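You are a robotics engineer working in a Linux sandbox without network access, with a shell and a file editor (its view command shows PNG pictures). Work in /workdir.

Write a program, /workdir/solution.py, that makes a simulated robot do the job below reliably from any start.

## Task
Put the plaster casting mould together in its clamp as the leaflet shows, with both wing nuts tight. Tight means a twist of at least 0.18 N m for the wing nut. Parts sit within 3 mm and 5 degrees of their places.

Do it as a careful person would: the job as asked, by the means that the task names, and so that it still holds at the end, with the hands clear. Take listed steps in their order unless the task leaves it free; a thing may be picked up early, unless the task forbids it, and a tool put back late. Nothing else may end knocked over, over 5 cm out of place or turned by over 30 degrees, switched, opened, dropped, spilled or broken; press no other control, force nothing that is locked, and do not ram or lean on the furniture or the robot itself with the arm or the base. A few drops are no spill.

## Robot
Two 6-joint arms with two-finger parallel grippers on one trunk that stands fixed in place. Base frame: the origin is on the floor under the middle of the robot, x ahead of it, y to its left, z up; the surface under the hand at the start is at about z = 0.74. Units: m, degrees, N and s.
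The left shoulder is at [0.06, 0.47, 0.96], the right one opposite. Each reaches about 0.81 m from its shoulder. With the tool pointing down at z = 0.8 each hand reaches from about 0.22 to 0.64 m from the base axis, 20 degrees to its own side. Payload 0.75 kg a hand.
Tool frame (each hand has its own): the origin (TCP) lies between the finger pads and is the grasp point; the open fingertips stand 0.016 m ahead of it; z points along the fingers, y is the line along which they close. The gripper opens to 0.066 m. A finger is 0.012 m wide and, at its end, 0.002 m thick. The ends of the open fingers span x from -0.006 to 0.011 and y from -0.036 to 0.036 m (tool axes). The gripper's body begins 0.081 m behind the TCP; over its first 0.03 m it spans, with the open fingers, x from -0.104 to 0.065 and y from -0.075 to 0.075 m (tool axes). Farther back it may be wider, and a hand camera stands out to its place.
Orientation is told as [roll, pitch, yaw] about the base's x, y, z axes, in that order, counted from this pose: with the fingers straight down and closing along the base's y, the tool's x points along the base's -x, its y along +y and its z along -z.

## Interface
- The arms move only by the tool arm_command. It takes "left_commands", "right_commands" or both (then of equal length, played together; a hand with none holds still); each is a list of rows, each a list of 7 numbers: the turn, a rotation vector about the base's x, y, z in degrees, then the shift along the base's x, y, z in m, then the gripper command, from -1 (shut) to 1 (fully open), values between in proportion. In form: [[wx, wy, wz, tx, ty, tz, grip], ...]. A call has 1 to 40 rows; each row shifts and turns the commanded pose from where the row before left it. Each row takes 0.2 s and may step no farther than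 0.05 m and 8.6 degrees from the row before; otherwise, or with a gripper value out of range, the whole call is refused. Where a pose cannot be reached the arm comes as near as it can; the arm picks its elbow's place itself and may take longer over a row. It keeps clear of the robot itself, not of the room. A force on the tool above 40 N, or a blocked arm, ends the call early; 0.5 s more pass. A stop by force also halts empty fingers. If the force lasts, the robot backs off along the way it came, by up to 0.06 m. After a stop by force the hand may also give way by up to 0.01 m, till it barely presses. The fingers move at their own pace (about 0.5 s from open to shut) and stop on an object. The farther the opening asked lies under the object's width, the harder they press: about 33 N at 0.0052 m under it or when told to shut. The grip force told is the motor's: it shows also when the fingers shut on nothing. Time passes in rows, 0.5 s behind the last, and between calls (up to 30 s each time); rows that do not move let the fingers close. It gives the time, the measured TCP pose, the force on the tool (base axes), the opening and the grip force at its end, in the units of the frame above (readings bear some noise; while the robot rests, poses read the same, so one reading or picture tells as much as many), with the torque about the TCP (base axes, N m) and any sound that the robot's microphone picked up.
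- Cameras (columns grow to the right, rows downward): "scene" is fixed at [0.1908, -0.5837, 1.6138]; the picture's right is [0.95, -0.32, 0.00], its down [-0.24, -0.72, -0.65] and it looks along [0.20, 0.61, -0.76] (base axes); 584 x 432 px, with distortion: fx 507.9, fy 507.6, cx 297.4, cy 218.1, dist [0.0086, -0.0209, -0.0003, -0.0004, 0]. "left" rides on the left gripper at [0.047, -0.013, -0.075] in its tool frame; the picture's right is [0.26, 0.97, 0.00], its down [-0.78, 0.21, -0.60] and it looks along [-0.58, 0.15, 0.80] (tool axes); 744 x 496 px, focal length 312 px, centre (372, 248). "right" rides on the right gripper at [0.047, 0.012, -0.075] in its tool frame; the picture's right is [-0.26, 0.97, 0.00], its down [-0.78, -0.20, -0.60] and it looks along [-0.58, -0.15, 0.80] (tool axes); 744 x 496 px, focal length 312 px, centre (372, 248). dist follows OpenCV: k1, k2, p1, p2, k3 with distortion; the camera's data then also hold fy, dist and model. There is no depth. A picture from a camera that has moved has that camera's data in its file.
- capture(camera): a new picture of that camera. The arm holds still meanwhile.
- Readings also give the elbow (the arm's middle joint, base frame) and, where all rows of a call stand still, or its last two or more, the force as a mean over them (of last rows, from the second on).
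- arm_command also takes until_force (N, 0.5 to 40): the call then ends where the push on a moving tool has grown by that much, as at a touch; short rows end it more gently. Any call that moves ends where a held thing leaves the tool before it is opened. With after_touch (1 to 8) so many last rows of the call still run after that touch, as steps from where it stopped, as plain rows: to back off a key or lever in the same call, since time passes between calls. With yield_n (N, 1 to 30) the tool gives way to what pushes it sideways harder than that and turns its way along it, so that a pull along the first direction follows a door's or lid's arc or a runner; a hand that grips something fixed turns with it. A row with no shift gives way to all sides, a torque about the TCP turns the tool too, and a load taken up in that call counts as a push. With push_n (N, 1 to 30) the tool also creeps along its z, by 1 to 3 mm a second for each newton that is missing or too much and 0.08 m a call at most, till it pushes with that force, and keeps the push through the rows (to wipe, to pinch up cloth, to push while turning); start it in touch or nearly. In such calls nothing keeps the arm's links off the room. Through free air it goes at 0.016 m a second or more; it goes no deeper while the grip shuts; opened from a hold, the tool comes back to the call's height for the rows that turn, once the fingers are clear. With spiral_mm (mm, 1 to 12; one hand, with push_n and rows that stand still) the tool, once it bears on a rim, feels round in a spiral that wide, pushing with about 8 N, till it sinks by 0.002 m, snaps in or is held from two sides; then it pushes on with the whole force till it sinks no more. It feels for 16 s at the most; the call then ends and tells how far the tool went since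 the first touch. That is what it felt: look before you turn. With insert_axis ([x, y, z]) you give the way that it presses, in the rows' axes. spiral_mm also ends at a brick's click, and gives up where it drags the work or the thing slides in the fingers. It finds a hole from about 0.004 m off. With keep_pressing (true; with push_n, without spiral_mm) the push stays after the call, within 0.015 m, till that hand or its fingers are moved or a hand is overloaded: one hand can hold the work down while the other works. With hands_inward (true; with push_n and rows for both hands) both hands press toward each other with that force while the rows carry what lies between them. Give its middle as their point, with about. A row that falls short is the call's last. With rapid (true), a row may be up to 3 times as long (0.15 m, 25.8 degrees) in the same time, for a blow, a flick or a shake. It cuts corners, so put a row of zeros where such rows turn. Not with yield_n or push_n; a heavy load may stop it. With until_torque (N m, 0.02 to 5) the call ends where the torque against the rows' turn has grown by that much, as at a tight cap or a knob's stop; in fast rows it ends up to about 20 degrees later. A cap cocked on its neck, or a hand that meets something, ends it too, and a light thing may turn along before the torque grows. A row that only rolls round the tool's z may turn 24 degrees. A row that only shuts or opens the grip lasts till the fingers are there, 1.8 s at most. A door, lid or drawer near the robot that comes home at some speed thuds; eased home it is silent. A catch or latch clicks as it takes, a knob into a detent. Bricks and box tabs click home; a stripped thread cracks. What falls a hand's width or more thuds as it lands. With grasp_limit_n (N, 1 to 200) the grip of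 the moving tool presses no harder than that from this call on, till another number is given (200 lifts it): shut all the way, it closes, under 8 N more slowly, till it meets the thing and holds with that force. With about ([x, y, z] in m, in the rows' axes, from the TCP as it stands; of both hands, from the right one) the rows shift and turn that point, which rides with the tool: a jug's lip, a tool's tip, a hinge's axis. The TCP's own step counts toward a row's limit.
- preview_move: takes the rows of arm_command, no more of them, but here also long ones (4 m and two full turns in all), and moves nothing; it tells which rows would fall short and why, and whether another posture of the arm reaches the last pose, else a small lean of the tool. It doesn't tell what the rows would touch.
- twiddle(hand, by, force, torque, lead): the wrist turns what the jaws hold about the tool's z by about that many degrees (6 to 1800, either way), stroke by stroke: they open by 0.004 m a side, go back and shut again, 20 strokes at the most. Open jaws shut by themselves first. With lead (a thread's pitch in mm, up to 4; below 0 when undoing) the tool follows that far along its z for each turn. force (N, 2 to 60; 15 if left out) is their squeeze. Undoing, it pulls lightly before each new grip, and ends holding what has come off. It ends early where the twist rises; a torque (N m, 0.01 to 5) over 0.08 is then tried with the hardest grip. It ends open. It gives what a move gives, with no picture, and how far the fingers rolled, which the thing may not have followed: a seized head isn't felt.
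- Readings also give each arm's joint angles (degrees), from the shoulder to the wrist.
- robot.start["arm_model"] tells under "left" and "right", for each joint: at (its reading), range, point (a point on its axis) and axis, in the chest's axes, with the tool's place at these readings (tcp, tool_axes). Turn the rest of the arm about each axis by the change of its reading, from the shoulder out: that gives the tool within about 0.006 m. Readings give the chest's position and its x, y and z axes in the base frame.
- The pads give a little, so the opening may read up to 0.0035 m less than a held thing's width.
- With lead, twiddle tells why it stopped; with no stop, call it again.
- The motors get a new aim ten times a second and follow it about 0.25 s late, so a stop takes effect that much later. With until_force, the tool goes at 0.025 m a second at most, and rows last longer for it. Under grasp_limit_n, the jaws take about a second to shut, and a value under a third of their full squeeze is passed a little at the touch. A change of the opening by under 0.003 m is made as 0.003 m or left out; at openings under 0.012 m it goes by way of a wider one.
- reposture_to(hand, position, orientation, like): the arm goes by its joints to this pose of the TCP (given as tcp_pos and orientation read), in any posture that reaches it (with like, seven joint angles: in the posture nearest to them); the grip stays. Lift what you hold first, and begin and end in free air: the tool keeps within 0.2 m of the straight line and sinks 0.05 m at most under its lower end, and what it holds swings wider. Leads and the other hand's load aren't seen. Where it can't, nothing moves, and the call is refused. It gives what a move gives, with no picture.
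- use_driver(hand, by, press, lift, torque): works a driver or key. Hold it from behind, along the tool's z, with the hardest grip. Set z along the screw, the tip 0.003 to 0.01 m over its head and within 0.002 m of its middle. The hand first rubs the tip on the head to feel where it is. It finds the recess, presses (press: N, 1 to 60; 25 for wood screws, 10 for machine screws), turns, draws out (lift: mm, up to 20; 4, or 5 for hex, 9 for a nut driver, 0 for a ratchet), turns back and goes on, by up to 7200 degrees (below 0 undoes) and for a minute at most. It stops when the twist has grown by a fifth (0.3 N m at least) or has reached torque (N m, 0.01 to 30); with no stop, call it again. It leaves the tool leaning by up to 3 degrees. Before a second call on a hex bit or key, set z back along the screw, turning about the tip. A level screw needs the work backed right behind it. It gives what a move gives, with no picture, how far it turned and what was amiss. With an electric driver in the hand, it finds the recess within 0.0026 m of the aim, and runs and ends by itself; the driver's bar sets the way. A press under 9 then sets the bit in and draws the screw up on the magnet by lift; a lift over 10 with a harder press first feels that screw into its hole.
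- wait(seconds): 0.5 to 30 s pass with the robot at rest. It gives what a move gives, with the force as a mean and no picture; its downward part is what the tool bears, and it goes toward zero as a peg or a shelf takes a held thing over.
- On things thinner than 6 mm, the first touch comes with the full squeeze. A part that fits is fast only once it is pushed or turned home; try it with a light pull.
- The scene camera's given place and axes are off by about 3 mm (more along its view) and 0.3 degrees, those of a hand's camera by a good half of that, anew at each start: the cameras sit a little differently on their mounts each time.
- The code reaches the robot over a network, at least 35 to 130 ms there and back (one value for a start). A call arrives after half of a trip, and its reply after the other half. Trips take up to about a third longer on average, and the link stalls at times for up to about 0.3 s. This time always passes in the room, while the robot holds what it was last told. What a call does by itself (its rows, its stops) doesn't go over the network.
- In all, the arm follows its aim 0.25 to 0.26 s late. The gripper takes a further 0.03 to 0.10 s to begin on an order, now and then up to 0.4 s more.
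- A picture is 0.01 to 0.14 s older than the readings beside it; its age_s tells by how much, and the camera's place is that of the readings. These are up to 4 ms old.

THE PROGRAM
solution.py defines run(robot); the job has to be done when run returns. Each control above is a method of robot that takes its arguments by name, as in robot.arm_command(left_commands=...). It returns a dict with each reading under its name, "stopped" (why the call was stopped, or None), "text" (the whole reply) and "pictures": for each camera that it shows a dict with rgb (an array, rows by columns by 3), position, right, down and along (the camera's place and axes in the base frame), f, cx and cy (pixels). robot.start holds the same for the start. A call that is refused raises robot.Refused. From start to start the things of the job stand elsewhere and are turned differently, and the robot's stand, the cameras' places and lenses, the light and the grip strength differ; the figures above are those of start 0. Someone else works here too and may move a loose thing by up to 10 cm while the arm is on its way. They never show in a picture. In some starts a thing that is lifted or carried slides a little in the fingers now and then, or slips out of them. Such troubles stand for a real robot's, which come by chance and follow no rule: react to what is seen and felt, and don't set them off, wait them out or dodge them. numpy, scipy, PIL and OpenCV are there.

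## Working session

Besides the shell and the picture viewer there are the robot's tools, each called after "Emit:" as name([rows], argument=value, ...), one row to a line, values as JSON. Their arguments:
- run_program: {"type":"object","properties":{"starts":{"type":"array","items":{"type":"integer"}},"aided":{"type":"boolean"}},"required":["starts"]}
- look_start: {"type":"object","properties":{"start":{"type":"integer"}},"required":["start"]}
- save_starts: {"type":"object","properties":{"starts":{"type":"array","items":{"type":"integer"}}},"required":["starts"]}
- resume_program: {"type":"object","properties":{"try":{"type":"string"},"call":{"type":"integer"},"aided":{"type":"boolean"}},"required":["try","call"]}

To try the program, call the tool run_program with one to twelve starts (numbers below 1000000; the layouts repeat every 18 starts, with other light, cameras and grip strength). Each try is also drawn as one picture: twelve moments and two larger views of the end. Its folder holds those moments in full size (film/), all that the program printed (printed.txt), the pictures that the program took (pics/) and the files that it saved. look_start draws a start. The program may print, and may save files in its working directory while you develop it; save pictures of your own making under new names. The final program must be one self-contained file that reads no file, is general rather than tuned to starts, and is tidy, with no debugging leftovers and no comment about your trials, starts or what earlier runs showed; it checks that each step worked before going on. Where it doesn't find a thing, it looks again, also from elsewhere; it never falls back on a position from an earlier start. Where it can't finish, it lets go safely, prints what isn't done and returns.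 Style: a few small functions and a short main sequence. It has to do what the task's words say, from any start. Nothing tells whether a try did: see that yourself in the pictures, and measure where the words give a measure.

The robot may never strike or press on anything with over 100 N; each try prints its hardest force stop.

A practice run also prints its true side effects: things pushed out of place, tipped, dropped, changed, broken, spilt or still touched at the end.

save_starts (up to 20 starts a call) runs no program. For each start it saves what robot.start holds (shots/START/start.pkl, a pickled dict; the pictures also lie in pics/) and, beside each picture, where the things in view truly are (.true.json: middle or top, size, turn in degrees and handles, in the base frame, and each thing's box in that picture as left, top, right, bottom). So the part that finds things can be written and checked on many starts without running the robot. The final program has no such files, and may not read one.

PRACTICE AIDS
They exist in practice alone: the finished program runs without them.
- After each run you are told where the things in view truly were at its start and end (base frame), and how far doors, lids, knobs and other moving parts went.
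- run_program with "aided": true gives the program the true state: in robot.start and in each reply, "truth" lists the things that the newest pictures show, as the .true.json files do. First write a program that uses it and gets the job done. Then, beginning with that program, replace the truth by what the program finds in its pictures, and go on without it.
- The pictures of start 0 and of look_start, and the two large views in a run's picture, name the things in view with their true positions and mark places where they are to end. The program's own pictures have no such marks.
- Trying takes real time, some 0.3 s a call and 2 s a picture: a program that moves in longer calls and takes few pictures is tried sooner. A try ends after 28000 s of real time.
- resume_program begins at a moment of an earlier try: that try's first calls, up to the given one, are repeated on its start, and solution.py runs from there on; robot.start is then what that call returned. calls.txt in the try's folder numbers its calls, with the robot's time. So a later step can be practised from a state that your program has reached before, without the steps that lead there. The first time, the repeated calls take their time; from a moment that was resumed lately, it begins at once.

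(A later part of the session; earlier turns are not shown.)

```bash
cd /workdir; cat src/p1_shapes.py src/p2_vision.py
```

```text
"""Put the casting mould together in its clamp and tighten both wing nuts.

Models of the parts are fitted to the edges in the pictures. The same fit calibrates the arms,
so every pick and every placing is steered by what the hand's camera has just seen.
Lengths are in mm and angles in degrees; heights count from the table top.
"""
from collections import namedtuple
from contextlib import suppress
from functools import lru_cache
from itertools import islice, product

import cv2
import numpy as np
from numpy.linalg import inv, norm
from scipy.spatial.transform import Rotation

TABLE_HEIGHT = 740
TABLE, PLASTER, PINE, TEAK, STEEL, SHADE, BLACK, ROOM = range(8)


class Trouble(Exception):
    """A step that could not be done."""


# ---------------------------------------------------------------- poses

def unit(v):
    return v / np.maximum(norm(v, axis=-1, keepdims=True), 1e-12)


def shift(x=0.0, y=0.0, z=0.0):
    T = np.eye(4)
    T[:3, 3] = x, y, z
    return T


def twist(v):
    """The pose for a shift and a rotation vector."""
    T = shift(*v[:3])
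    T[:3, :3] = cv2.Rodrigues(np.radians(v[3:]))[0]
    return T


def untwist(T):
    return np.r_[T[:3, 3], Rotation.from_matrix(T[:3, :3]).as_rotvec(degrees=True)]


def turn(axis, angle):
    return twist(np.eye(6)[3 + "xyz".index(axis)] * angle)


def bearing(v):
    return np.degrees(np.arctan2(v[1], v[0]))


def carry(T, points):
    return points @ T[:3, :3].T + T[:3, 3]


def upright(T):
    """The nearest pose that stands on the table."""
    return shift(*T[:2, 3]) @ turn("z", bearing([T[0, 0] + T[1, 1], T[1, 0] - T[0, 1]]))


def lever(points):
    """How points move under a small twist about the origin."""
    swing = np.radians(np.cross(np.eye(3), points[..., None, :])).swapaxes(-1, -2)
    return np.concatenate([np.broadcast_to(np.eye(3), swing.shape), swing], -1)


def adjoint(T):
    """Takes a small twist in the frame T to one about the origin."""
    R = T[:3, :3]
    return np.block([[R, -lever(T[:3, 3])[:, 3:] @ R], [np.zeros((3, 3)), R]])


DOWN = turn("y", 180)


# ---------------------------------------------------------------- shapes

class Block:
    """A convex solid between two polygons, less its holes."""

    def __init__(self, low, high, stuff=None, holes=()):
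        self.low, self.high = low, high = np.array(low, float), np.array(high, float)
        self.stuff, self.holes = stuff, holes
        caps = [np.cross(p, np.roll(p, -1, 0)).sum(0) for p in (low, high)]
        normals = unit(np.vstack([np.cross(np.roll(low, -1, 0) - low, high - low), *caps]))
        on = np.vstack([low, low[0], high[0]])
        self.normals = normals * np.sign(((on - (low + high).mean(0) / 2) * normals).sum(1))[:, None]
        self.offsets = (self.normals * on).sum(1)

    def gap(self, points):
        """Roughly how far points lie outside the solid."""
        outside = (points @ self.normals.T - self.offsets).max(-1)
        return np.max([outside] + [-hole.gap(points) for hole in self.holes], 0)

    def span(self, origin, rays, grow=0.0):
        """Where rays enter and leave the solid, and the normals there."""
        slope = rays @ self.normals.T
        slope[np.abs(slope) < 1e-9] = 1e-9
        t = (self.offsets + grow - self.normals @ origin) / slope
        enter, leave = np.where(slope < 0, t, -1e4), np.where(slope > 0, t, 1e4)
        return enter.max(1), leave.min(1), self.normals[enter.argmax(1)], self.normals[leave.argmin(1)]

    def edges(self, step):
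        """Rows of point, direction and, on a curved wall, the normals on either side."""
        k = len(self.low)
        pair = np.c_[self.normals[:k], np.roll(self.normals[:k], 1, 0)]
        curved = (pair[:, :3] * pair[:, 3:]).sum(1, keepdims=True) > 0.9
        start = np.vstack([self.low, self.high, self.low])
        along = np.vstack([np.roll(self.low, -1, 0), np.roll(self.high, -1, 0), self.high]) - start
        counts = np.maximum(1, np.round(norm(along, axis=1) / step)).astype(int)
        i = np.repeat(np.arange(3 * k), counts)
        share = np.concatenate([(np.arange(n) + 0.5) / n for n in counts])[:, None]
        return np.c_[start[i] + share * along[i], unit(along)[i], np.vstack([0 * pair, 0 * pair, pair * curved])[i]]


class Shape:
    """Blocks, with points along their edges. A block of no material only marks room to keep out of."""

    def __init__(self, *blocks, step=3.0):
        self.blocks, self.step = blocks, step
        rows = [(b, np.vstack([c.edges(step) for c in (b, *b.holes)])) for b in blocks if b.stuff is not None]
        self.edges = np.vstack([e[b.gap(e[:, :3]) < 0.03] for b, e in rows])
        self.points = self.edges[:, :3]
        self.centre = (self.points.min(0) + self.points.max(0)) / 2
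        self.radius = norm(self.points - self.centre, axis=1).max() + step
        (x0, y0, z0), (x1, y1, _) = self.points.min(0), self.points.max(0)
        self.sole = np.array(rect(x0, x1, y0, y1, z0))

    def gap(self, points):
        points = points[norm(points - self.centre, axis=1) < self.radius + 30]
        return min(block.gap(points).min(initial=30) for block in self.blocks)


def clearance(shape, T, other, other_T):
    """Roughly the least distance between two shapes, up to 30 mm."""
    if norm(carry(T, shape.centre) - carry(other_T, other.centre)) > shape.radius + other.radius + 30:
        return 30
    between = inv(T) @ other_T
    return min(shape.gap(carry(between, other.points)), other.gap(carry(inv(between), shape.points)))


def rect(x0, x1, y0, y1, z):
    return [[x1, y0, z], [x1, y1, z], [x0, y1, z], [x0, y0, z]]


def box(x0, x1, y0, y1, z0, z1, stuff=BLACK, holes=()):
    return Block(rect(x0, x1, y0, y1, z0), rect(x0, x1, y0, y1, z1), stuff, holes)


def square(a, b, z0, z1, stuff=None, holes=()):
    return Block(rect(-a, a, -a, a, z0), rect(-b, b, -b, b, z1), stuff, holes)


def cone(r0, r1, z0, z1, stuff=None, holes=(), x=0, y=0, n=32):
    a = np.arange(n) * 2 * np.pi / n
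    low, high = (np.c_[x + r * np.cos(a), y + r * np.sin(a), np.full(n, z)] for r, z in ((r0, z0), (r1, z1)))
    return Block(low, high, stuff, holes)


def mitred(inner, outer, z):
    return [(outer, outer, z), (-outer, outer, z), (-inner, inner, z), (inner, inner, z)]


BOARD_TOP, FOOT_FLOOR, SIDE_HEIGHT, RECESS, COLLAR_HEIGHT, BAR_HEIGHT = 18, 14, 70, 6, 22, 12
ROD_Y, ROD_TOP = 85, 145
CAVITY = cone(22, 31, 0, SIDE_HEIGHT)
WING = np.array([(9.8, 1), (14.4, 5.4), (19.6, 11.5), (19.4, 16.3), (18.5, 18.4), (15.8, 20.3), (10.8, 18.6), (7.1, 10.7)])
SHAPES = {
    "clamp": Shape(
        box(-78, 78, -115.2, 115.2, 0, 16.7, PINE),
        Block(rect(-78, 78, -115.2, 115.2, 16.7), rect(-76.7, 76.7, -113.9, 113.9, BOARD_TOP), PINE),
        square(67.7, 67.7, BOARD_TOP, 23.5, TEAK, [square(57, 57, BOARD_TOP, 22), square(57, 58.7, 22, 23.5)]),
        *[cone(3.6, 3.6, 24.8, ROD_TOP - 0.5, STEEL, y=y, n=24) for y in (ROD_Y, -ROD_Y)],
        *[cone(7.3, 7.3, BOARD_TOP, 24.8, STEEL, y=y, n=6) for y in (ROD_Y, -ROD_Y)], step=4),
    "leaflet": Shape(
        Block(rect(0, 2, -210, 210, 0), rect(148, 150, -210, 210, 257), PLASTER),
        Block(rect(0, 200, -210, 210, 0), rect(148, 200, -210, 210, 257)), step=10),
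    "foot": Shape(
        square(56, 56, 0, 19.8, PLASTER, [square(45.5, 45.5, FOOT_FLOOR, 18), square(45.5, 47.5, 18, 19.8)]),
        cone(20.8, 20.8, FOOT_FLOOR, 27, PLASTER), cone(20.8, 19, 27, 29, PLASTER)),
    "side": Shape(
        Block(mitred(15.4, 44.8, 0), mitred(21.6, 44.8, 68.9), PLASTER, [CAVITY]),
        Block(mitred(21.6, 44.8, 68.9), mitred(21.7, 43.8, SIDE_HEIGHT), PLASTER, [CAVITY])),
    "collar": Shape(square(56, 56, 0, COLLAR_HEIGHT, PLASTER, [
        square(47.5, 45.5, 0, 2), square(45.5, 45.5, 2, RECESS), cone(30, 34, RECESS, COLLAR_HEIGHT)])),
    "bar": Shape(box(-24.9, 24.9, -103, 103, 0, BAR_HEIGHT, TEAK, [
        cone(14.9, 14.9, 0, BAR_HEIGHT), *[cone(4.6, 4.6, 0, BAR_HEIGHT, y=y, n=16) for y in (ROD_Y, -ROD_Y)]])),
    "nut": Shape(
        cone(9.6, 7.6, 0, 10.6, SHADE, [cone(4.4, 4.4, 0, 10.6, n=16)], n=24),
        *[Block(*(np.c_[np.full(len(WING), x), s * WING[:, 0], WING[:, 1]] for x in (-1.8, 1.8)), SHADE)
          for s in (1, -1)], step=2),
}
TABLE_TOP = Shape(box(-500, 1500, -1500, 1500, -50, 0, TABLE), step=1000), np.eye(4)
FOREARM_SHAPE = Shape(box(0, 190, -22, 22, -15, 15), box(190, 320, -38, 38, -22, 22), step=8)
FINGER = [(16.4, -1.6, 8.3, 0.2, 1.7), (-30, -17.7, 17.6, 4.5, 22), (-75, -29, 26.6, 8.7, 27)]


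@lru_cache(None)
def fingers(width):
    """Both fingers in the tool's frame, from the tips back."""
    outlines = [[rect(x0, x1, s * (width / 2 + inner), s * (width / 2 + outer), z)
                 for z, x0, x1, inner, outer in FINGER] for s in (1, -1)]
    return Shape(*[Block(a, b, BLACK) for finger in outlines for a, b in zip(finger, finger[1:])])


@lru_cache(None)
def gripper(width, hand):
    """The fingers with the gripper's body, its cameras and the wrist."""
    camera = -12 if hand == "left" else 12
    return Shape(*fingers(width).blocks, box(-30, 25, -76, 76, -105, -75), box(-104, -35, -22, 22, -128, -82),
                 box(25, 62, camera - 11, camera + 11, -100, -66), cone(33, 33, -215, -105, n=8), step=6)


# ---------------------------------------------------------------- what is known, and how well

STATES = 120
FIRM = np.zeros(6)


def tipped(T):
    return T[2, 2] < 0.5


def flat(spread, angle, T=np.eye(4)):
    """The doubt about a thing that rests on the table at T; one that has tipped over may lie askew."""
    return np.r_[spread * norm(T[:2, :3], axis=0), angle * (np.ones(3) if tipped(T) else np.array([0, 0, 1]))]


def loose(spread, angle):
    return np.repeat([spread, angle], 3)


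class Belief:
    """One Gaussian over the errors of all frames."""

    def __init__(self):
        self.mean, self.cov, self.used = np.zeros(STATES), np.zeros((STATES, STATES)), 0

    def claim(self):
        self.used += 6
        return slice(self.used - 6, self.used)

    def restart(self, i, doubt):
        self.mean[i] = self.cov[i] = self.cov[:, i] = 0
        self.cov[i, i] = np.diag(np.square(doubt))


class Frame:
    """An uncertain pose, relative to a parent frame or to the table."""

    def __init__(self, belief):
        self.belief, self.i, self.anchor, self.parent = belief, belief.claim(), None, None

    def put(self, pose, doubt, parent=None):
        self.anchor, self.parent = pose, parent
        self.belief.restart(self.i, doubt)
        return self

    def drift(self, doubt, about=np.eye(4)):
        root = adjoint(about) * doubt
        self.belief.cov[self.i, self.i] += root @ root.T

    def rattle(self, play, kept=0.85):
        """Forget a share of what was learnt about a frame that has only so much play."""
        self.belief.mean[self.i] *= kept
        self.belief.cov[self.i] *= kept
        self.belief.cov[:, self.i] *= kept
        self.drift(play * np.sqrt(1 - kept ** 2))

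    def local(self):
        return self.anchor @ twist(self.belief.mean[self.i])

    def pose(self):
        return self.parent.pose() @ self.local() if self.parent else self.local()

    def sway(self):
        """The frame's twist for a change of each state."""
        sway = self.parent.sway() if self.parent else np.zeros((6, STATES))
        sway[:, self.i] += adjoint(self.pose())
        return sway


class Thing(Frame):
    def __init__(self, belief, kind):
        super().__init__(belief)
        self.kind, self.shape = kind, SHAPES.get(kind)
        self.lost, self.fell, self.score, self.seat, self.origin = True, False, None, None, None

    def middle(self):
        return carry(self.pose(), self.shape.centre)

    def lose(self):
        """It has fallen: it is somewhere below, and may have tipped over."""
        self.put(upright(self.pose()), flat(20, 20))
        self.lost, self.fell, self.seat = True, True, None


# ---------------------------------------------------------------- pictures

def ramp(x, middle, width):
    return np.clip((x - middle) / width + 0.5, 0, 1)


def classify(rgb):
    """For each pixel, how much it looks like each material; the table sets the white balance."""
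    log = np.log(cv2.GaussianBlur(rgb, (0, 0), 0.6) + 8)
    red, blue, light = log[..., 0] - log[..., 1], log[..., 2] - log[..., 1], log[..., 1]
    table = (red + blue < -0.14) & (red < -0.04) & (light > 3.9)
    usual = [np.median(c[table]) for c in (red, blue, light)] if table.mean() > 0.01 else (-0.14, -0.12, 5.0)
    red, blue, light = red - usual[0], blue - usual[1], light - usual[2]
    lit, green = ramp(light, -0.95, 0.4), 1 - ramp(red, 0.07, 0.07)
    wood = ramp(red - blue, 0.26, 0.16) * ramp(red, 0.12, 0.08)
    teak = np.maximum(ramp(red + 0.35 * blue, 0.33, 0.1), ramp(-light, 0.75, 0.3) * ramp(red - blue, 0.55, 0.2))
    grey = (1 - wood) * (1 - green)
    steel = (1 - wood) * np.maximum((1 - green) * ramp(light, -0.3, 0.3), ramp(light, 0.3, 0.2))
    shade = 1 - ramp(light, -0.3, 0.3)
    return np.dstack([green * lit, grey * ramp(light, -0.5, 0.4), wood * (1 - teak) * lit,
                      wood * teak * ramp(light, -1.6, 0.4), steel, shade, (1 - lit) * (1 - wood),
                      np.full_like(lit, 0.5)]).astype(np.float32)


def camera_pose(picture):
    u, _, v = np.linalg.svd(np.array([picture["right"], picture["down"], picture["along"]]).T)
    T = shift(*(1000 * np.array(picture["position"]) - [0, 0, TABLE_HEIGHT]))
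    T[:3, :3] = u @ v
    return T


def sample(image, pixels):
    pixels = pixels.astype(np.float32)
    return cv2.remap(image, pixels[..., 0], pixels[..., 1], cv2.INTER_LINEAR, borderMode=cv2.BORDER_REPLICATE)


def cast(bodies, origin, rays):
    """What each ray meets first: its distance, normal, material and body."""
    n = len(rays)
    depth = -origin[2] / np.minimum(rays[:, 2], -0.05)
    normal, who = np.tile([0.0, 0.0, 1.0], (n, 1)), np.full(n, -1)
    stuff = np.where(np.abs(origin[0] + rays[:, 0] * depth - 600) < 380, TABLE, ROOM)
    for k, (shape, T) in enumerate(bodies):
        start, local = carry(inv(T), origin), rays @ T[:3, :3]
        near = np.flatnonzero(norm(np.cross(shape.centre - start, local), axis=1) < shape.radius)
        for block in (b for b in shape.blocks if len(near) and b.stuff is not None):
            enter, leave, facing, _ = block.span(start, local[near])
            hit = (0 < enter) & (enter < np.minimum(leave, depth[near]))
            i, enter, leave, facing = near[hit], enter[hit], leave[hit], facing[hit]
            spans = [hole.span(start, local[i], 0.02) for hole in block.holes]
            for into, out, _, wall in spans + spans[-2::-1]:
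                through = (into <= enter) & (enter < out)
                enter[through], facing[through] = out[through], -wall[through]
            hit = enter < np.minimum(leave, depth[i])
            i = i[hit]
            depth[i], normal[i], stuff[i], who[i] = enter[hit], facing[hit] @ T[:3, :3].T, block.stuff, k
    stuff[(stuff == SHADE) & (normal[:, 2] > 0.7)] = STEEL
< truncated lines 359-370 >
        self.focal = np.array([picture["f"], picture.get("fy", picture["f"])])
        self.centre, self.dist = np.array([picture["cx"], picture["cy"]]), picture.get("dist", np.zeros(5))

    def known(self):
        return [thing for thing in self.things if thing.anchor is not None]

    def bodies(self):
        return [(thing.shape, thing.pose()) for thing in self.known()]

    def project(self, points):
        local = carry(inv(self.camera.pose()), points)
        xy = local[..., :2] / np.maximum(local[..., 2:], 1)
        r2 = np.minimum((xy * xy).sum(-1, keepdims=True), 1.5)
        return self.centre + self.focal * xy * (1 + self.dist[0] * r2 + self.dist[1] * r2 * r2)

    def rays(self, pixels):
        return unit(np.c_[(pixels - self.centre) / self.focal, np.ones(len(pixels))]) @ self.camera.pose()[:3, :3].T

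    def contains(self, pixels):
        return ((pixels > 3) & (pixels < self.size - 4)).all(-1)

    def at(self, pixels):
        x, y = np.moveaxis(np.clip(pixels.round().astype(int), 0, self.size - 1), -1, 0)
        return y, x


class Outline:
    """The edges of a thing that a view should show, with the materials on either side."""

    def __init__(self, view, thing, most=400):
        T, eye = thing.pose(), view.camera.pose()[:3, 3]
        edges = thing.shape.edges
        local = edges[:, :3] - carry(inv(T), eye)
        edges = edges[(edges[:, 6:9] * local).sum(1) * (edges[:, 9:] * local).sum(1) <= 0]
        edges = edges[view.contains(view.project(carry(T, edges[:, :3])))]
        stride = 1 + len(edges) // (3 * most)
        edges = edges[::stride]
        points, along = carry(T, edges[:, :3]), edges[:, 3:6] @ T[:3, :3].T
        distance, rays = norm(points - eye, axis=1), unit(points - eye)
        across, pixel = unit(np.cross(along, rays)), 1 / view.focal[0]
        beside = unit(rays + np.stack([-across, across]) * pixel)
        met = cast(view.bodies(), eye, beside.reshape(-1, 3))
        depth, normal, stuff, who = (m.reshape(2, len(points), *m.shape[1:]) for m in met)
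        off = ((eye + beside * depth[..., None] - points) * normal).sum(-1)
        slack, curved = 2 + 6 * pixel * distance, edges[:, 6:].any(1)
        on = (np.abs(off) < 0.1 + (0.3 + 3 * curved) * pixel * distance) & (np.abs(depth - distance) < slack * (1 + 2 * curved))
        crease = on.all(0) & (((normal[1] - normal[0]) * across).sum(1) < 0)
        step = ((normal[0] * normal[1]).sum(1) < 0.85) | (np.abs(depth[0] - depth[1]) > 2 + slack)
        shows = ((on & (who == view.known().index(thing))).any(0) & (on | (depth > distance)).all(0)
                 & ((stuff[0] != stuff[1]) | (step & ~crease & (stuff[0] != BLACK))))
        self.view, self.thing, self.points, self.sides = view, thing, points[shows], stuff[:, shows]
        self.lengths = stride * thing.shape.step * norm(np.cross(along, rays), axis=1)[shows]
        self.rise = (normal[1, :, 2] - normal[0, :, 2])[shows]
        self.pixels = view.project(self.points)
        self.motion = np.stack([view.project(self.points + e / 100) - self.pixels for e in np.eye(3)], -1) * 100
        tangent, outward = (np.einsum("nij,nj->ni", self.motion, v[shows]) for v in (along, across))
        self.normals = unit(outward - unit(tangent) * (unit(tangent) * outward).sum(1, keepdims=True))
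        self.contour = (self.sides[0] != self.sides[1]) & (self.sides != ROOM).all(0)

    def jacobian(self):
        return self.motion @ lever(self.points) @ (self.thing.sway() - self.view.camera.sway())

    def match(self, reach):
        """How far along its normal each edge really lies, and how sure that is."""
        if not len(self.points):
            return np.zeros(0), np.zeros(0)
        t = np.arange(-2 * int(2.5 * reach + 4), 2 * int(2.5 * reach + 4) + 1) / 2
        line = self.pixels[:, None] + self.normals[:, None] * t[:, None]
        tangent = (self.normals[:, ::-1] * [1, -1])[:, None]
        colour = sum(sample(self.view.rgb, line + s * tangent) for s in (-1.2, 0, 1.2)) / 3
        change = np.roll(colour, -2, 1) - np.roll(colour, 2, 1)
        strength, stuff, k = norm(change, axis=2) / 1.73, sample(self.view.stuff, line), np.arange(len(line))
        sure = strength ** 2 / (strength ** 2 + 64) * (strength + 30) / (strength + 60)
        for side, roll in zip(self.sides, (4, -4)):
            black = stuff[..., BLACK] * ~np.isin(side, (BLACK, SHADE))[:, None]
            sure *= np.roll((0.05 + stuff[k, :, side]) * (1 - 0.9 * black), roll, 1)
        shaded = (self.sides[0] == self.sides[1]) & (np.abs(self.rise) > 0.5)
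        shaded_wrongly = shaded[:, None] & (change.sum(2) * self.rise[:, None] < 0)
        peak = (strength >= np.roll(strength, 1, 1)) & (strength > np.roll(strength, -1, 1)) & (np.abs(t) < t[-1] - 2)
        sure *= peak * np.where(shaded_wrongly, 0.1, 1)
        j = (sure * np.exp(-0.5 * (t / reach) ** 2)).argmax(1).clip(1, len(t) - 2)
        a, b, c = (strength[k, j + d] for d in (-1, 0, 1))
        return t[j] + np.clip(0.25 * (a - c) / np.minimum(a - 2 * b + c, -1e-6), -0.5, 0.5), sure[k, j]

    def contrast(self, moves, blur):
        """For each trial move of the pixels, how well the contour parts the right materials."""
        stuff = self.view.blurred(blur)
        (a, b), normals = self.sides[:, self.contour], self.normals[self.contour]
        pixels = (self.pixels + moves)[:, self.contour]
        before, behind = self.view.at(pixels - blur * normals), self.view.at(pixels + blur * normals)
        right, wrong = (stuff[(*before, i)] * stuff[(*behind, j)] for i, j in ((a, b), (b, a)))
        return (right - wrong).sum(1) / (len(a) + 10)


def lock_on(view, thing, cov):
    """Move the states, within the doubt cov, till the thing's contour lies on its picture."""
    random, belief = np.random.default_rng(0), thing.belief
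    values, vectors = np.linalg.eigh(cov)
    root = vectors * np.sqrt(np.maximum(values, 0))
    for _ in range(8):
        outline = Outline(view, thing, 100)
        if outline.contour.sum() < 10:
            return
        jacobian = outline.jacobian()
        spread = np.sqrt(np.square(np.einsum("ni,nij->nj", outline.normals, jacobian) @ root).sum(1).mean())
        if spread < 1.5:
            return
        trials = random.normal(size=(1000, STATES)) @ root.T
        moves = (trials @ jacobian.reshape(-1, STATES).T).reshape(len(trials), -1, 2)
        best = np.argsort(-outline.contrast(moves, int(np.clip(spread / 2, 1, 12))))[:10]
        belief.mean += trials[best].mean(0)
        root = root * 0.55


def refine(view, thing, mean, cov, reaches=(4, 3, 2, 1.5, 1.2)):
    """Fit the states to the thing's edges and to what was believed before; gives the doubt that is left."""
    for reach in reaches:
        outline = Outline(view, thing)
        offset, sure = outline.match(reach)
        weight = sure * (sure > 0.1) / (1 + (offset / (0.6 * reach)) ** 2) ** 2
        weight *= 4 / max(1, weight.sum() / 50)
        slope = np.einsum("ni,nij->nj", outline.normals, outline.jacobian())
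        left = np.linalg.solve(np.eye(STATES) + cov @ slope.T @ (slope * weight[:, None]), cov)
        thing.belief.mean = mean + left @ slope.T @ (weight * (offset + slope @ (thing.belief.mean - mean)))
    return (left + left.T) / 2


def mismatch(view, thing, outline):
    """The share of a thing's picture that shows bare table, or plaster where the table should show through a hole."""
    T, eye = thing.pose(), view.camera.pose()[:3, 3]
    pixels = np.random.default_rng(0).uniform(outline.pixels.min(0), outline.pixels.max(0), (800, 2))
    rays, seen = view.rays(pixels), view.stuff[view.at(pixels)]
    _, _, expected, who = cast(view.bodies(), eye, rays)
    enter, leave, _, _ = thing.shape.blocks[0].span(carry(inv(T), eye), rays @ T[:3, :3])
    inside = (who == view.known().index(thing)) & (expected != SHADE) & (expected != STEEL)
    return (seen[inside, TABLE].sum() + seen[(enter < leave) & (expected == TABLE), PLASTER].sum()) / (inside.sum() + 20)


def agreement(view, thing, share=0.25, inner=False):
    """From 0 to 1, how well the picture bears out a thing's contour or its inner edges; None if too little shows."""
    outline = Outline(view, thing)
    dark = np.array([view.stuff[(*view.at(outline.pixels + s * outline.normals), BLACK)] > 0.5 for s in (-3, 3)])
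    clear = ~dark.all(0) & ~(dark & (outline.sides == TABLE)).any(0)
    for counts in [clear & (outline.contour != inner)] + [clear] * (thing.parent is not None):
        if counts.sum() >= 15 and outline.lengths[counts].sum() >= share * 4 * thing.shape.radius:
            offset, sure = outline.match(1.5)
            tolerance = 1 + 0.5 * view.focal[0] / norm(thing.middle() - view.camera.pose()[:3, 3])
            edges = (ramp(sure, 0.15, 0.2) * (np.abs(offset) < tolerance))[counts].mean()
            return edges * np.clip(1.12 - 3 * mismatch(view, thing, outline), 0, 1)
    return None


TRUSTED = 0.5


def measure(view, thing):
    """Learn from a thing's edges, unless they disagree with the picture; gives the agreement."""
    belief = thing.belief
    if agreement(view, thing, share=0.1) is None:
        return None
    mean = belief.mean.copy()
    lock_on(view, thing, belief.cov)
    left = refine(view, thing, mean, belief.cov)
    score = agreement(view, thing)
    if (score or 0) >= TRUSTED:
        belief.cov = left
    else:
        belief.mean = mean
    return score


def measure_from(views, thing, poses, doubt):
    """Measure a thing afresh from several poses in its parent's frame; keep a fit that agrees clearly better."""
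    belief = thing.belief

    def outcome():
        return np.mean([agreement(view, thing) or 0 for view in views]), thing.anchor, belief.mean, belief.cov

    first, tried = outcome(), []
    for T in poses:
        belief.mean, belief.cov = first[2].copy(), first[3].copy()
        thing.put(T, doubt, thing.parent)
        for view in views:
            measure(view, thing)
        tried.append(outcome())
    best = max(tried + [first], key=lambda t: t[0])
    thing.score, thing.anchor, belief.mean, belief.cov = best if best[0] > max(TRUSTED, first[0] + 0.08) else first


WORK_AREA = np.array([(220, -700), (820, 750)])
SYMMETRY = {"clamp": 180, "leaflet": 360, "foot": 90, "side": 360, "collar": 90, "bar": 180, "nut": 180}
NEEDED = {"clamp": 0.55, "leaflet": 0.55, "foot": 0.75, "side": 0.75, "collar": 0.62, "bar": 0.75, "nut": 0.75}
INNER_SLACK = {"foot": 0.15, "collar": 0.45}  # Only their inner edges tell these two apart.
FALLEN = {"side": [shift(z=44.8) @ turn("x", -90), shift(z=-15.5) @ turn("x", 84.9)], "nut": [shift(z=9.4) @ turn("y", 100.7)]}
Lead = namedtuple("Lead", "score kind place")


def unexplained(view, shape):
    """Spots on the table where a shape's material shows and no known thing does, with their areas."""
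    eye, shows = view.camera.pose()[:3, 3], view.stuff[..., shape.blocks[0].stuff] > 0.5
    if shape is SHAPES["nut"]:
        _, blobs, stats, _ = cv2.connectedComponentsWithStats(shows.astype(np.uint8))
        shows &= stats[blobs, cv2.CC_STAT_AREA] < (50 * view.focal[0] / eye[2]) ** 2
    pixels = 2 * np.argwhere(shows[::2, ::2])[:, ::-1]
    rays = view.rays(pixels)
    distance = (shape.centre[2] - eye[2]) / np.minimum(rays[:, 2], -0.01)
    spots, areas = eye[:2] + rays[:, :2] * distance[:, None], (2 * distance / view.focal[0]) ** 2
    keep = np.flatnonzero(((spots > WORK_AREA[0]) & (spots < WORK_AREA[1])).all(1))
    keep = keep[cast(view.bodies(), eye, rays[keep])[3] < 0]
    return spots[keep], areas[keep]


def guesses(view, thing, rest):
    """Likely poses of a thing that rests on the table in a certain way, the best first."""
    shape, eye = thing.shape, view.camera.pose()[:3, 3]
    cell = np.clip(1.2 * shape.radius, 40, 100)
    spots, areas = unexplained(view, shape)
    cells, index = np.unique(spots // cell, axis=0, return_inverse=True)
    steps = np.linspace(-0.6 * cell, 0.6 * cell, 25)
    grid = np.array([(x, y, 0) for x in steps for y in steps])
    yaws = range(0, 360 if tipped(rest) else SYMMETRY[thing.kind], 10)
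    yaws = range(-18, 19, 3) if thing.kind in ("clamp", "leaflet") else yaws
    found = []
    for middle in (cells[np.bincount(index.ravel(), areas, len(cells)) > 0.04 * cell ** 2] + 0.5) * cell:
        blur = int(np.clip(0.06 * cell * view.focal[0] / norm(np.r_[middle, 0] - eye), 1, 12))
        for yaw in yaws:
            T = shift(*middle) @ turn("z", yaw) @ shift(*-carry(rest, shape.centre)[:2]) @ rest
            outline = Outline(view, thing.put(T, FIRM), 60)
            scores = outline.contrast(np.einsum("nij,gj->gni", outline.motion, grid), blur)
            found.append((scores.max(), shift(*grid[scores.argmax()]) @ T))
    thing.anchor, kept = None, []
    for score, T in sorted(found, key=lambda f: -f[0]):
        if score > 0.2 and sum(norm(carry(T, shape.centre) - carry(K, shape.centre)) < cell / 3 for K in kept) < 3:
            kept.append(T)
    return kept[:24]


def try_pose(view, thing, T):
    """Fit a thing alone, from a guess; gives how well it agrees, and its pose."""
    belief = thing.belief
    thing.put(T, flat(0.1 * thing.shape.radius, 6, T))
    own = np.zeros((STATES, STATES))
    own[thing.i, thing.i] = belief.cov[thing.i, thing.i]
    mean = belief.mean.copy()
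    lock_on(view, thing, own / 4)
    refine(view, thing, mean, own, (3, 2, 1.2))
    score, T = agreement(view, thing, share=0.5) or 0, thing.pose()
    if thing.kind in INNER_SLACK:
        score = min(score, (agreement(view, thing, inner=True) or 0) + INNER_SLACK[thing.kind])
    thing.anchor = None
    return score, T


def apart(shape, T, other, other_T):
    return clearance(shape, T, other, other_T) > -3 and norm(carry(T, shape.centre) - carry(other_T, other.centre)) > 18


def search(view, things):
    """Find lost things of one kind on the table, and note near misses as leads.

    Those that stay lost keep the place where they were.
    """
    if not things:
        return
    first, before = things[0], [(t, None if t.anchor is None else t.pose()) for t in things]
    for thing in things:
        thing.put(None, FIRM)
    rests = [np.eye(4)] + FALLEN.get(first.kind, []) * any(thing.fell for thing in things)
    fits = [try_pose(view, first, T) for rest in rests for T in guesses(view, first, rest)]
    for score, T in sorted(fits, key=lambda f: -f[0]):
        if before and all(apart(first.shape, T, *body) for body in view.bodies()):
            if score <= NEEDED[first.kind]:
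                view.leads.append(Lead(score, first.kind, carry(T, first.shape.centre)))
                continue
            before.sort(key=lambda b: 150 if b[1] is None else norm((b[1] - T)[:3, 3]))
            thing = before.pop(0)[0].put(T, flat(20, 4, T))
            thing.lost, thing.score = False, score if first.kind == "leaflet" else measure(view, thing)
    for thing, T in before:
        thing.put(T, FIRM if T is None else flat(6, 4, T))
```

```bash
cd /workdir; sed -n 138,160p src/p2_vision.py; cat src/p3_arm.py src/p4_cell.py
```

```text
                through = (into <= enter) & (enter < out)
                enter[through], facing[through] = out[through], -wall[through]
            hit = enter < np.minimum(leave, depth[i])
            i = i[hit]
            depth[i], normal[i], stuff[i], who[i] = enter[hit], facing[hit] @ T[:3, :3].T, block.stuff, k
    stuff[(stuff == SHADE) & (normal[:, 2] > 0.7)] = STEEL
    return depth, normal, stuff, who


class View:
    """A picture with its camera and the things that may show in it."""

    def __init__(self, picture, camera, things):
        self.camera, self.things, self.leads = camera, things, []
        self.rgb = picture["rgb"].astype(np.float32)
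        self.stuff = stuff = classify(self.rgb)
        self.blurred = lru_cache(5)(lambda blur: cv2.GaussianBlur(stuff, (0, 0), blur / 2.5))
        self.size = np.array(self.rgb.shape[1::-1])
        self.focal = np.array([picture["f"], picture.get("fy", picture["f"])])
        self.centre, self.dist = np.array([picture["cx"], picture["cy"]]), picture.get("dist", np.zeros(5))

    def known(self):
        return [thing for thing in self.things if thing.anchor is not None]


# ---------------------------------------------------------------- the arms

SHOULDER = {"left": np.array([60, 470, 220]), "right": np.array([60, -470, 220])}
SIGNS = {"left": np.array([-1, 1, 1, -1, 1, -1]), "right": np.ones(6)}
LINKS = [(0, 0, 0), (0, 0, 0), (60, 0, 300), (300, 0, 0), (0, 0, 0), (0, 0, 0)]
JOINT_AXES = "zyyxyx"
UPPER_ARM, FOREARM, HAND, REACH = np.hypot(60, 300), 300, 199.7, 603
LIMITS = np.array([(-120, -80, 20, -165, 12, -165), (120, 68, 165, 165, 120, 165)])
STOPS = np.array([(-175, -104, 18, -174, 5, -174), (175, 69.8, 177, 174, 125.5, 174)])
FRICTION = np.array([0.2, 0.6, 0.15, 0, 0, 0])
WIDEST, TIP = 66, np.array([3.4, 0, 16])
LEVEL = np.array([1, 1, 0.35])


def links(hand, q):
    """The frames of the six joints and of the tool."""
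    frames = [shift(*SHOULDER[hand])]
    for link, axis, angle in zip(LINKS, JOINT_AXES, SIGNS[hand] * q - [0, 0, 90, 0, 0, 0]):
        frames.append(frames[-1] @ shift(*link) @ turn(axis, angle))
    return frames[1:] + [frames[-1] @ turn("y", 90) @ shift(z=HAND)]


def wrist(hand, T):
    return T[..., :3, 3] - HAND * T[..., :3, 2] - SHOULDER[hand]


def joints(hand, T):
    """The joint angles for one tool pose or for many."""
    w = wrist(hand, T)
    d = np.minimum(norm(w, axis=-1), UPPER_ARM + FOREARM - 0.5)
    swing, rise = np.arctan2(w[..., 1], w[..., 0]), np.arctan2(w[..., 2], norm(w[..., :2], axis=-1))
    upper, lower = (np.arccos((a * a + d * d - b * b) / (2 * a * d)) for a, b in ((UPPER_ARM, FOREARM), (FOREARM, UPPER_ARM)))
    shoulder, pitch = np.arctan2(300, 60) - rise - upper, lower - rise
    x = np.stack([np.cos(swing) * np.cos(pitch), np.sin(swing) * np.cos(pitch), -np.sin(pitch)], -1)
    y = np.stack([-np.sin(swing), np.cos(swing), 0 * swing], -1)
    M = np.stack([x, y, np.cross(x, y)], -2) @ T[..., :3, :3]
    angles = [swing, shoulder, pitch + np.pi / 2 - shoulder, np.arctan2(M[..., 1, 2], -M[..., 2, 2]),
              np.arccos(M[..., 0, 2].clip(-1, 1)), np.arctan2(M[..., 0, 1], -M[..., 0, 0])]
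    return SIGNS[hand] * np.degrees(np.stack(angles, -1))


def between(A, B, steps):
    """Poses along the straight way from A to B."""
    return [A @ twist(untwist(inv(A) @ B) * (k + 1) / steps) for k in range(steps)]


class Linkage(Frame):
    """Where the joint readings put the tool; its states are the errors of those readings."""

    def __init__(self, belief, hand):
        super().__init__(belief)
        self.hand, self.q = hand, None
        belief.restart(self.i, np.array([1, 1, 2, 2, 2, 2.5]))

    def frames(self):
        return links(self.hand, self.q + self.belief.mean[self.i])

    def pose(self):
        return self.frames()[-1]

    def sway(self):
        sway = np.zeros((6, STATES))
        columns = [adjoint(T)[:, 3 + "xyz".index(axis)] for T, axis in zip(self.frames(), JOINT_AXES)]
        sway[:, self.i] = np.array(columns).T * SIGNS[self.hand]
        return sway


class Arm:
    """Moves one tool to true poses, making up for friction and for the errors of the readings."""

    def __init__(self, robot, belief, hand):
        self.robot, self.hand, self.load = robot, hand, None
        self.linkage = Linkage(belief, hand)
        self.tool = Frame(belief).put(np.eye(4), FIRM, self.linkage)
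        self.fingers = Thing(belief, "fingers").put(np.eye(4), FIRM, self.tool)
        self.read(robot.start)
        self.mount = inv(links(hand, self.linkage.q)[-1]) @ camera_pose(robot.start["pictures"][hand])
        self.camera = Frame(belief).put(self.mount, loose(1.8, 0.2), self.tool)
        self.command, self.heading, self.opening, self.in_step = self.linkage.q, np.zeros(6), WIDEST, False
        self.seen_at = np.zeros(6)

    def read(self, reply):
        T = shift(*(1000 * np.array(reply[self.hand + "_tcp_pos"]) - [0, 0, TABLE_HEIGHT]))
        roll, pitch, yaw = reply[self.hand + "_orientation"]
        self.linkage.q = joints(self.hand, T @ turn("z", yaw) @ turn("y", pitch) @ turn("x", roll) @ DOWN)
        self.width, self.reply = 1000 * reply[self.hand + "_gripper_width"], reply
        self.fingers.shape = fingers(round(self.width, 1))

    def aim(self, T):
        """The joint readings at which the tool truly is at T."""
        return joints(self.hand, T @ inv(self.tool.local())) - self.linkage.belief.mean[self.linkage.i]

    def true(self, q):
        return links(self.hand, q + self.linkage.belief.mean[self.linkage.i])[-1] @ self.tool.local()

    def reaches(self, T):
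        q = self.aim(T)
        return (norm(wrist(self.hand, T), axis=-1) <= REACH + 0.5) & ((q > LIMITS[0]) & (q < LIMITS[1])).all(-1)

    def body(self, T, opening):
        """The hand at T and the forearm behind it, as shapes with their poses."""
        return [(gripper(round(opening), self.hand), T), (FOREARM_SHAPE, links(self.hand, joints(self.hand, T))[2])]

    def viewpoint(self, point, distance, tilt, roll=0, swing=0):
        """The tool pose from which the camera sees a point, clear of the fingers."""
        return (shift(*point) @ turn("z", swing + bearing(point - SHOULDER[self.hand])) @ turn("y", -tilt)
                @ turn("z", roll) @ DOWN @ shift(*-carry(self.mount, distance * unit(np.array([0, -0.4, 1])))))

    def within_reach(self, T):
        """T, drawn level toward the shoulder as far as needed."""
        w = wrist(self.hand, T)
        excess = max(0, norm(w[:2]) - np.sqrt(max(0, (REACH - 2) ** 2 - w[2] ** 2)))
        return shift(*(-excess * unit(w[:2]))) @ T

    def rows(self, goal, pace):
        """Rows that take the command to the joint angles goal."""
        for count in range(1, 400):
            poses = [links(self.hand, q)[-1] for q in np.linspace(self.command, goal, count + 1)]
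            steps = np.array([np.r_[untwist(B @ inv(A))[3:], (B - A)[:3, 3] / 1000] for A, B in zip(poses, poses[1:])])
            roll_only = np.allclose(goal[:5], self.command[:5])
            if (norm(steps[:, :3], axis=1).max() <= pace * (23 if roll_only else 8.4)
                    and norm(steps[:, 3:], axis=1).max() <= pace * 0.048):
                break
        self.command = goal
        return [[*map(float, step), self.opening * 2 / WIDEST - 1] for step in steps]

    def send(self, rows, **options):
        """Play rows; gives whether the arm got through them."""
        for k in range(0, len(rows), 40):
            self.read(self.robot.arm_command(**{self.hand + "_commands": rows[k:k + 40]}, **options))
            astray = k + 40 >= len(rows) and np.abs(self.command - self.linkage.q).max() > 8
            dropped = self.load and self.width < 0.8
            if self.reply["stopped"] or "push_n" in options or astray or dropped:
                self.command, self.heading, self.in_step = self.linkage.q, np.zeros(6), False
                if dropped:
                    thing, self.load = self.load, None
                    thing.lose()
                    raise Trouble(f"the {thing.kind} has slipped out of the hand")
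                return False
        return True

    def follow(self, path, pace=0.8):
        """Pass through a list of joint readings; a joint that turns back first takes up its friction."""
        rows, at = [], self.linkage.q
        sag = self.command - at - FRICTION * self.heading
        for q in path:
            self.heading = np.where(np.abs(q - at) > 0.08, np.sign(q - at), self.heading)
            rows += self.rows((q + sag + FRICTION * self.heading).clip(*STOPS), pace)
            at = q
        return self.send(rows)

    def slide(self, *goals):
        """Go straight from pose to pose; a push that the hand exerts is kept."""
        poses = [self.tool.pose(), *goals]
        return self.follow([self.aim(T) for A, B in zip(poses, goals) for T in between(A, B, int(1 + norm((B - A)[:3, 3]) // 8))])

    def miss(self, goal, points):
        """How far points of the tool are from where goal has them; height counts less."""
        return (carry(goal, points) - carry(self.tool.pose(), points)) * LEVEL

    def correct(self, goal, points):
        """One step toward goal; the wrist does the fine part."""
        step = self.aim(goal) - self.linkage.q
        step[:3] *= np.abs(step[:3]) > (0.25, 0.15, 0.4)
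        slope = lever(carry(self.tool.pose(), points)) @ self.linkage.sway()[:, self.linkage.i]
        slope = (slope * LEVEL[:, None]).reshape(-1, 6)
        left, own = self.miss(goal, points).ravel() - slope @ step, slope[:, 3:]
        step[3:] += np.linalg.solve(own.T @ own + 0.2 * len(points) * np.eye(3), own.T @ left).clip(-1.5, 1.5)
        self.follow([self.linkage.q + step * [1, 1, 1, 0.75, 0.75, 0.75]])

    def settle(self, goal, points, tolerance):
        """Go straight to a pose and correct till the points are in place; gives whether they came near."""
        self.slide(goal)
        for k in range(8):
            miss = norm(self.miss(goal, points), axis=1).max()
            if miss < tolerance * (1 + k / 10) or k == 7 or self.reply["stopped"]:
                return miss < 2 * tolerance
            self.correct(goal, points)

    def grip(self, opening):
        self.opening = float(opening)
        self.send(self.rows(self.command, 1) * 2)

    def synchronise(self):
        """In free air, make the robot's commanded pose known again after a stop."""
        if not self.in_step:
            self.command, self.heading, self.in_step = self.linkage.q, np.zeros(6), True
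            with suppress(self.robot.Refused):
                self.read(self.robot.reposture_to(
                    hand=self.hand, position=self.reply[self.hand + "_tcp_pos"],
                    orientation=self.reply[self.hand + "_orientation"], like=self.reply[self.hand + "_joint angles"]))


# ---------------------------------------------------------------- looking and moving about

KINDS = ["clamp", "leaflet", "foot", "collar", "bar", "side", "side", "side", "side", "nut", "nut"]
PARKED = np.array([65, -20, 105, 0, 95, 0])
PLAY = {"foot": flat(0.7, 0.5), "side": flat(0.4, 0.4), "collar": flat(0.5, 0.4),
        "bar": np.array([0.7, 0.7, 0.2, 0.2, 0.2, 0.4]), "nut": np.array([0.15, 0.15, 0.4, 0.2, 0.2, 6])}
SLIP = np.array([1, 0.3, 1, 1, 1.5, 1])


class Cell:
    """The robot and everything that it knows of its table."""

    def __init__(self, robot):
        self.robot, self.belief = robot, Belief()
        self.things = [Thing(self.belief, kind) for kind in KINDS]
        self.clamp, self.foot, self.parts = self.things[0], self.things[2], self.things[2:]
        self.margin, self.reserved = 5, []
        self.arms = [Arm(robot, self.belief, hand) for hand in SHOULDER]
        self.scene = Frame(self.belief).put(camera_pose(robot.start["pictures"]["scene"]), loose(3, 0.3))

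    def capture(self, arm):
        if arm is None:
            return View(self.robot.capture(camera="scene")["pictures"]["scene"], self.scene, self.things)
        picture = self.robot.capture(camera=arm.hand)["pictures"][arm.hand]
        arm.linkage.q = joints(arm.hand, camera_pose(picture) @ inv(arm.mount))
        if np.abs(arm.linkage.q - arm.seen_at).max() > 0.05:
            arm.tool.put(np.eye(4), loose(0.7, 0.15), arm.linkage)
            arm.linkage.drift(np.full(6, 0.06))
        arm.seen_at = arm.linkage.q
        return View(picture, arm.camera, self.things + [a.fingers for a in self.arms])

    def other(self, arm):
        return self.arms[arm is self.arms[0]]

    def look(self, arm=None, seek=()):
        """Take a picture and bring what is known up to date; search it for lost things of the kinds in seek."""
        view = self.capture(arm)
        if arm and not arm.load:
            measure(view, arm.fingers)
        for thing in sorted(view.known(), key=lambda t: t.parent is not None and not t.seat):
            if thing.kind in ("leaflet", "fingers"):
                continue
            if thing.seat:
                thing.rattle(PLAY[thing.kind])
            elif thing.parent is None and thing is not self.clamp:
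                thing.drift(flat(1.5, 1.5, thing.pose()))
            thing.score = measure(view, thing)
            if thing.seat and thing.kind == "nut" and arm and (thing.score or 1) < 0.7:
                measure_from([view], thing, [thing.local() @ turn("z", a) for a in range(0, 180, 15)], PLAY["nut"])
            if thing.score is not None and thing.parent is None and thing is not self.clamp:
                thing.lost = thing.score < TRUSTED
        moved = {t.kind for t in self.things if t.lost and t.score is not None}
        for kind in sorted(moved | set(seek), key=KINDS.index):
            search(view, [t for t in self.things if t.kind == kind and t.lost])
        return view

    def obstacles(self, but=()):
        held = [arm.load for arm in self.arms]
        return self.reserved + [(t.shape, t.pose()) for t in self.things
                                if t.anchor is not None and t not in held and t not in but]

    def room(self, arm, T, obstacles):
        """The least distance of the hand, with what it holds, from the obstacles."""
        moving = arm.body(T, max(arm.width, arm.opening))
        if arm.load:
            moving.append((arm.load.shape, T @ arm.load.local()))
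        return min(clearance(*body, *obstacle) for body in moving for obstacle in obstacles + [TABLE_TOP])

    def way(self, arm, goal, level):
        """Joint readings that lead up to a level, across and down to goal."""
        legs = []
        for T in (arm.tool.pose(), goal):
            rise = max(0, level - T[2, 3])
            legs.append([arm.aim(T)] + [arm.aim(arm.within_reach(shift(z=z) @ T)).clip(*STOPS)
                                        for z in np.linspace(0, rise, 2 + int(rise // 25))[1:] if rise])
        a, b = legs[0][-1], legs[1][-1]
        count = 2 + int((np.abs(b - a) / [3.5, 3.5, 5, 7, 7, 7]).max())
        return legs[0][1:] + list(np.linspace(a, b, count))[1:] + legs[1][-2::-1]

    def travel(self, arm, goal, margin=22):
        """Go to a pose by the lowest way that is clear, or else by the clearest."""
        arm.synchronise()
        other = self.other(arm)
        obstacles, ends = self.obstacles() + other.body(other.tool.pose(), other.opening), [arm.tool.pose(), goal]
        tight = [self.room(arm, T, obstacles) - 2 for T in ends]

        def spare(q):
            T = arm.true(q)
            needed = min(margin, *(room + 0.1 * norm(untwist(inv(E) @ T)) for room, E in zip(tight, ends)))
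            return self.room(arm, T, obstacles) - needed

        best = -np.inf, None
        for level in (0, 90, 130, 170, 210, 250, 290, 340):
            path = self.way(arm, goal, level)
            least = min(0, *map(spare, path))
            best = max(best, (least - level / 200, path), key=lambda b: b[0])
            if least == 0:
                break
        path, careful = best[1], 0
        while careful < len(path) and self.room(arm, arm.true(path[-1 - careful]), obstacles) < margin + 5:
            careful += 1
        split = len(path) - careful
        for part, pace in ((path[:split], 0.65 if arm.load else 0.9), (path[split:], 0.25)):
            if not arm.follow(part, pace):
                raise Trouble("the arm was stopped on its way")

    def park(self, but=None):
        for arm in self.arms:
            if arm is not but and np.abs(arm.linkage.q - PARKED).max() > 5:
                self.travel(arm, arm.true(PARKED))

    def look_at(self, arm, point, distance, roll=0, tilt=0, seek=()):
        """Look at a point from above, or as nearly so as the arm reaches."""
        self.park(but=arm)
        for lean in range(tilt, 70, 5):
            T = arm.viewpoint(point, distance, lean, roll)
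            if arm.reaches(T) and self.room(arm, T, self.obstacles()) > 25:
                self.travel(arm, T)
                return self.look(arm, seek)
        return None

    def watch(self, arm, thing, pose, tools):
        """Bring the other hand's camera to where it best sees a thing at a pose while arm works at these tool poses."""
        watcher, points = self.other(arm), carry(pose, thing.shape.points[::7])
        obstacles = self.obstacles(but=[thing]) + [body for T in tools for body in arm.body(T, arm.opening)]
        best, watcher.opening = (np.inf, None), WIDEST
        for distance, tilt, swing in product((230, 270, 320, 380), (25, 40, 55), (-30, -15, 0, 15, 30)):
            T = watcher.viewpoint(carry(pose, thing.shape.centre) * [1, 1, 0.8], distance, tilt, swing=swing)
            cost = distance / 100 + ((tilt - 40) / 25) ** 2 + (swing / 50) ** 2
            if cost < best[0] and watcher.reaches(T) and self.room(watcher, T, obstacles) > 28:
                eye = (T @ watcher.mount)[:3, 3]
                hidden = cast(obstacles, eye, unit(points - eye))[0] < norm(points - eye, axis=1) - 2
                best = min(best, (cost + 4 * hidden.mean(), T), key=lambda b: b[0])
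        if best[1] is not None:
            self.travel(watcher, best[1])

    def nearest_arm(self, point):
        return min(self.arms, key=lambda arm: norm(SHOULDER[arm.hand] - point))

    def find(self, things):
        """Look for lost things with the scene camera, then with the hands: at any leads, and all over the table."""
        def missing():
            return {thing.kind for thing in things if thing.lost}

        def visits(lead):
            return sum(norm(lead.place - place) < 40 for place in visited)

        if not missing():
            return
        leads, visited = [Lead(0.7, t.kind, t.middle()) for t in things if t.lost and t.anchor is not None], []
        leads += [Lead(0.36, None, np.array([x, y, 0])) for y in (-150, -400, 100, 350, 550) for x in (400, 620)]
        self.park()
        view = self.look(seek=missing())
        while missing() and len(visited) < 26:
            found = [thing.middle() for thing in self.parts if not thing.lost]
            leads = [lead for lead in leads + (view.leads if view else [])
                     if not lead.kind or lead.kind in missing() and all(norm(lead.place - p) > 25 for p in found)]
            lead = max(leads, key=lambda lead: lead.score - 0.2 * visits(lead))
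            distance, roll = min(330, 170 + 1.5 * SHAPES[lead.kind or "clamp"].radius), (0, 70, -70)[visits(lead) % 3]
            view = self.look_at(self.nearest_arm(lead.place), lead.place, distance, roll, 10, missing())
            visited.append(lead.place)
        for thing in things:
            if thing.lost:
                thing.put(None, FIRM)

    def survey(self):
        """Find the clamp, calibrate both arms on it, and find the parts."""
        self.park()
        self.look(seek=KINDS)
        self.find([self.clamp])
        if self.clamp.lost:
            raise Trouble("the clamp was not found")
        for arm in self.arms:
            good = 0
            for distance, roll, tilt in ((380, 0, 0), (320, 50, 0), (300, -50, 20), (350, 90, 0), (330, -20, 10)):
                if good < 3 and self.look_at(arm, self.clamp.pose()[:3, 3], distance, roll, tilt, seek=KINDS):
                    good += (self.clamp.score or 0) >= TRUSTED
        self.find(self.parts)
```

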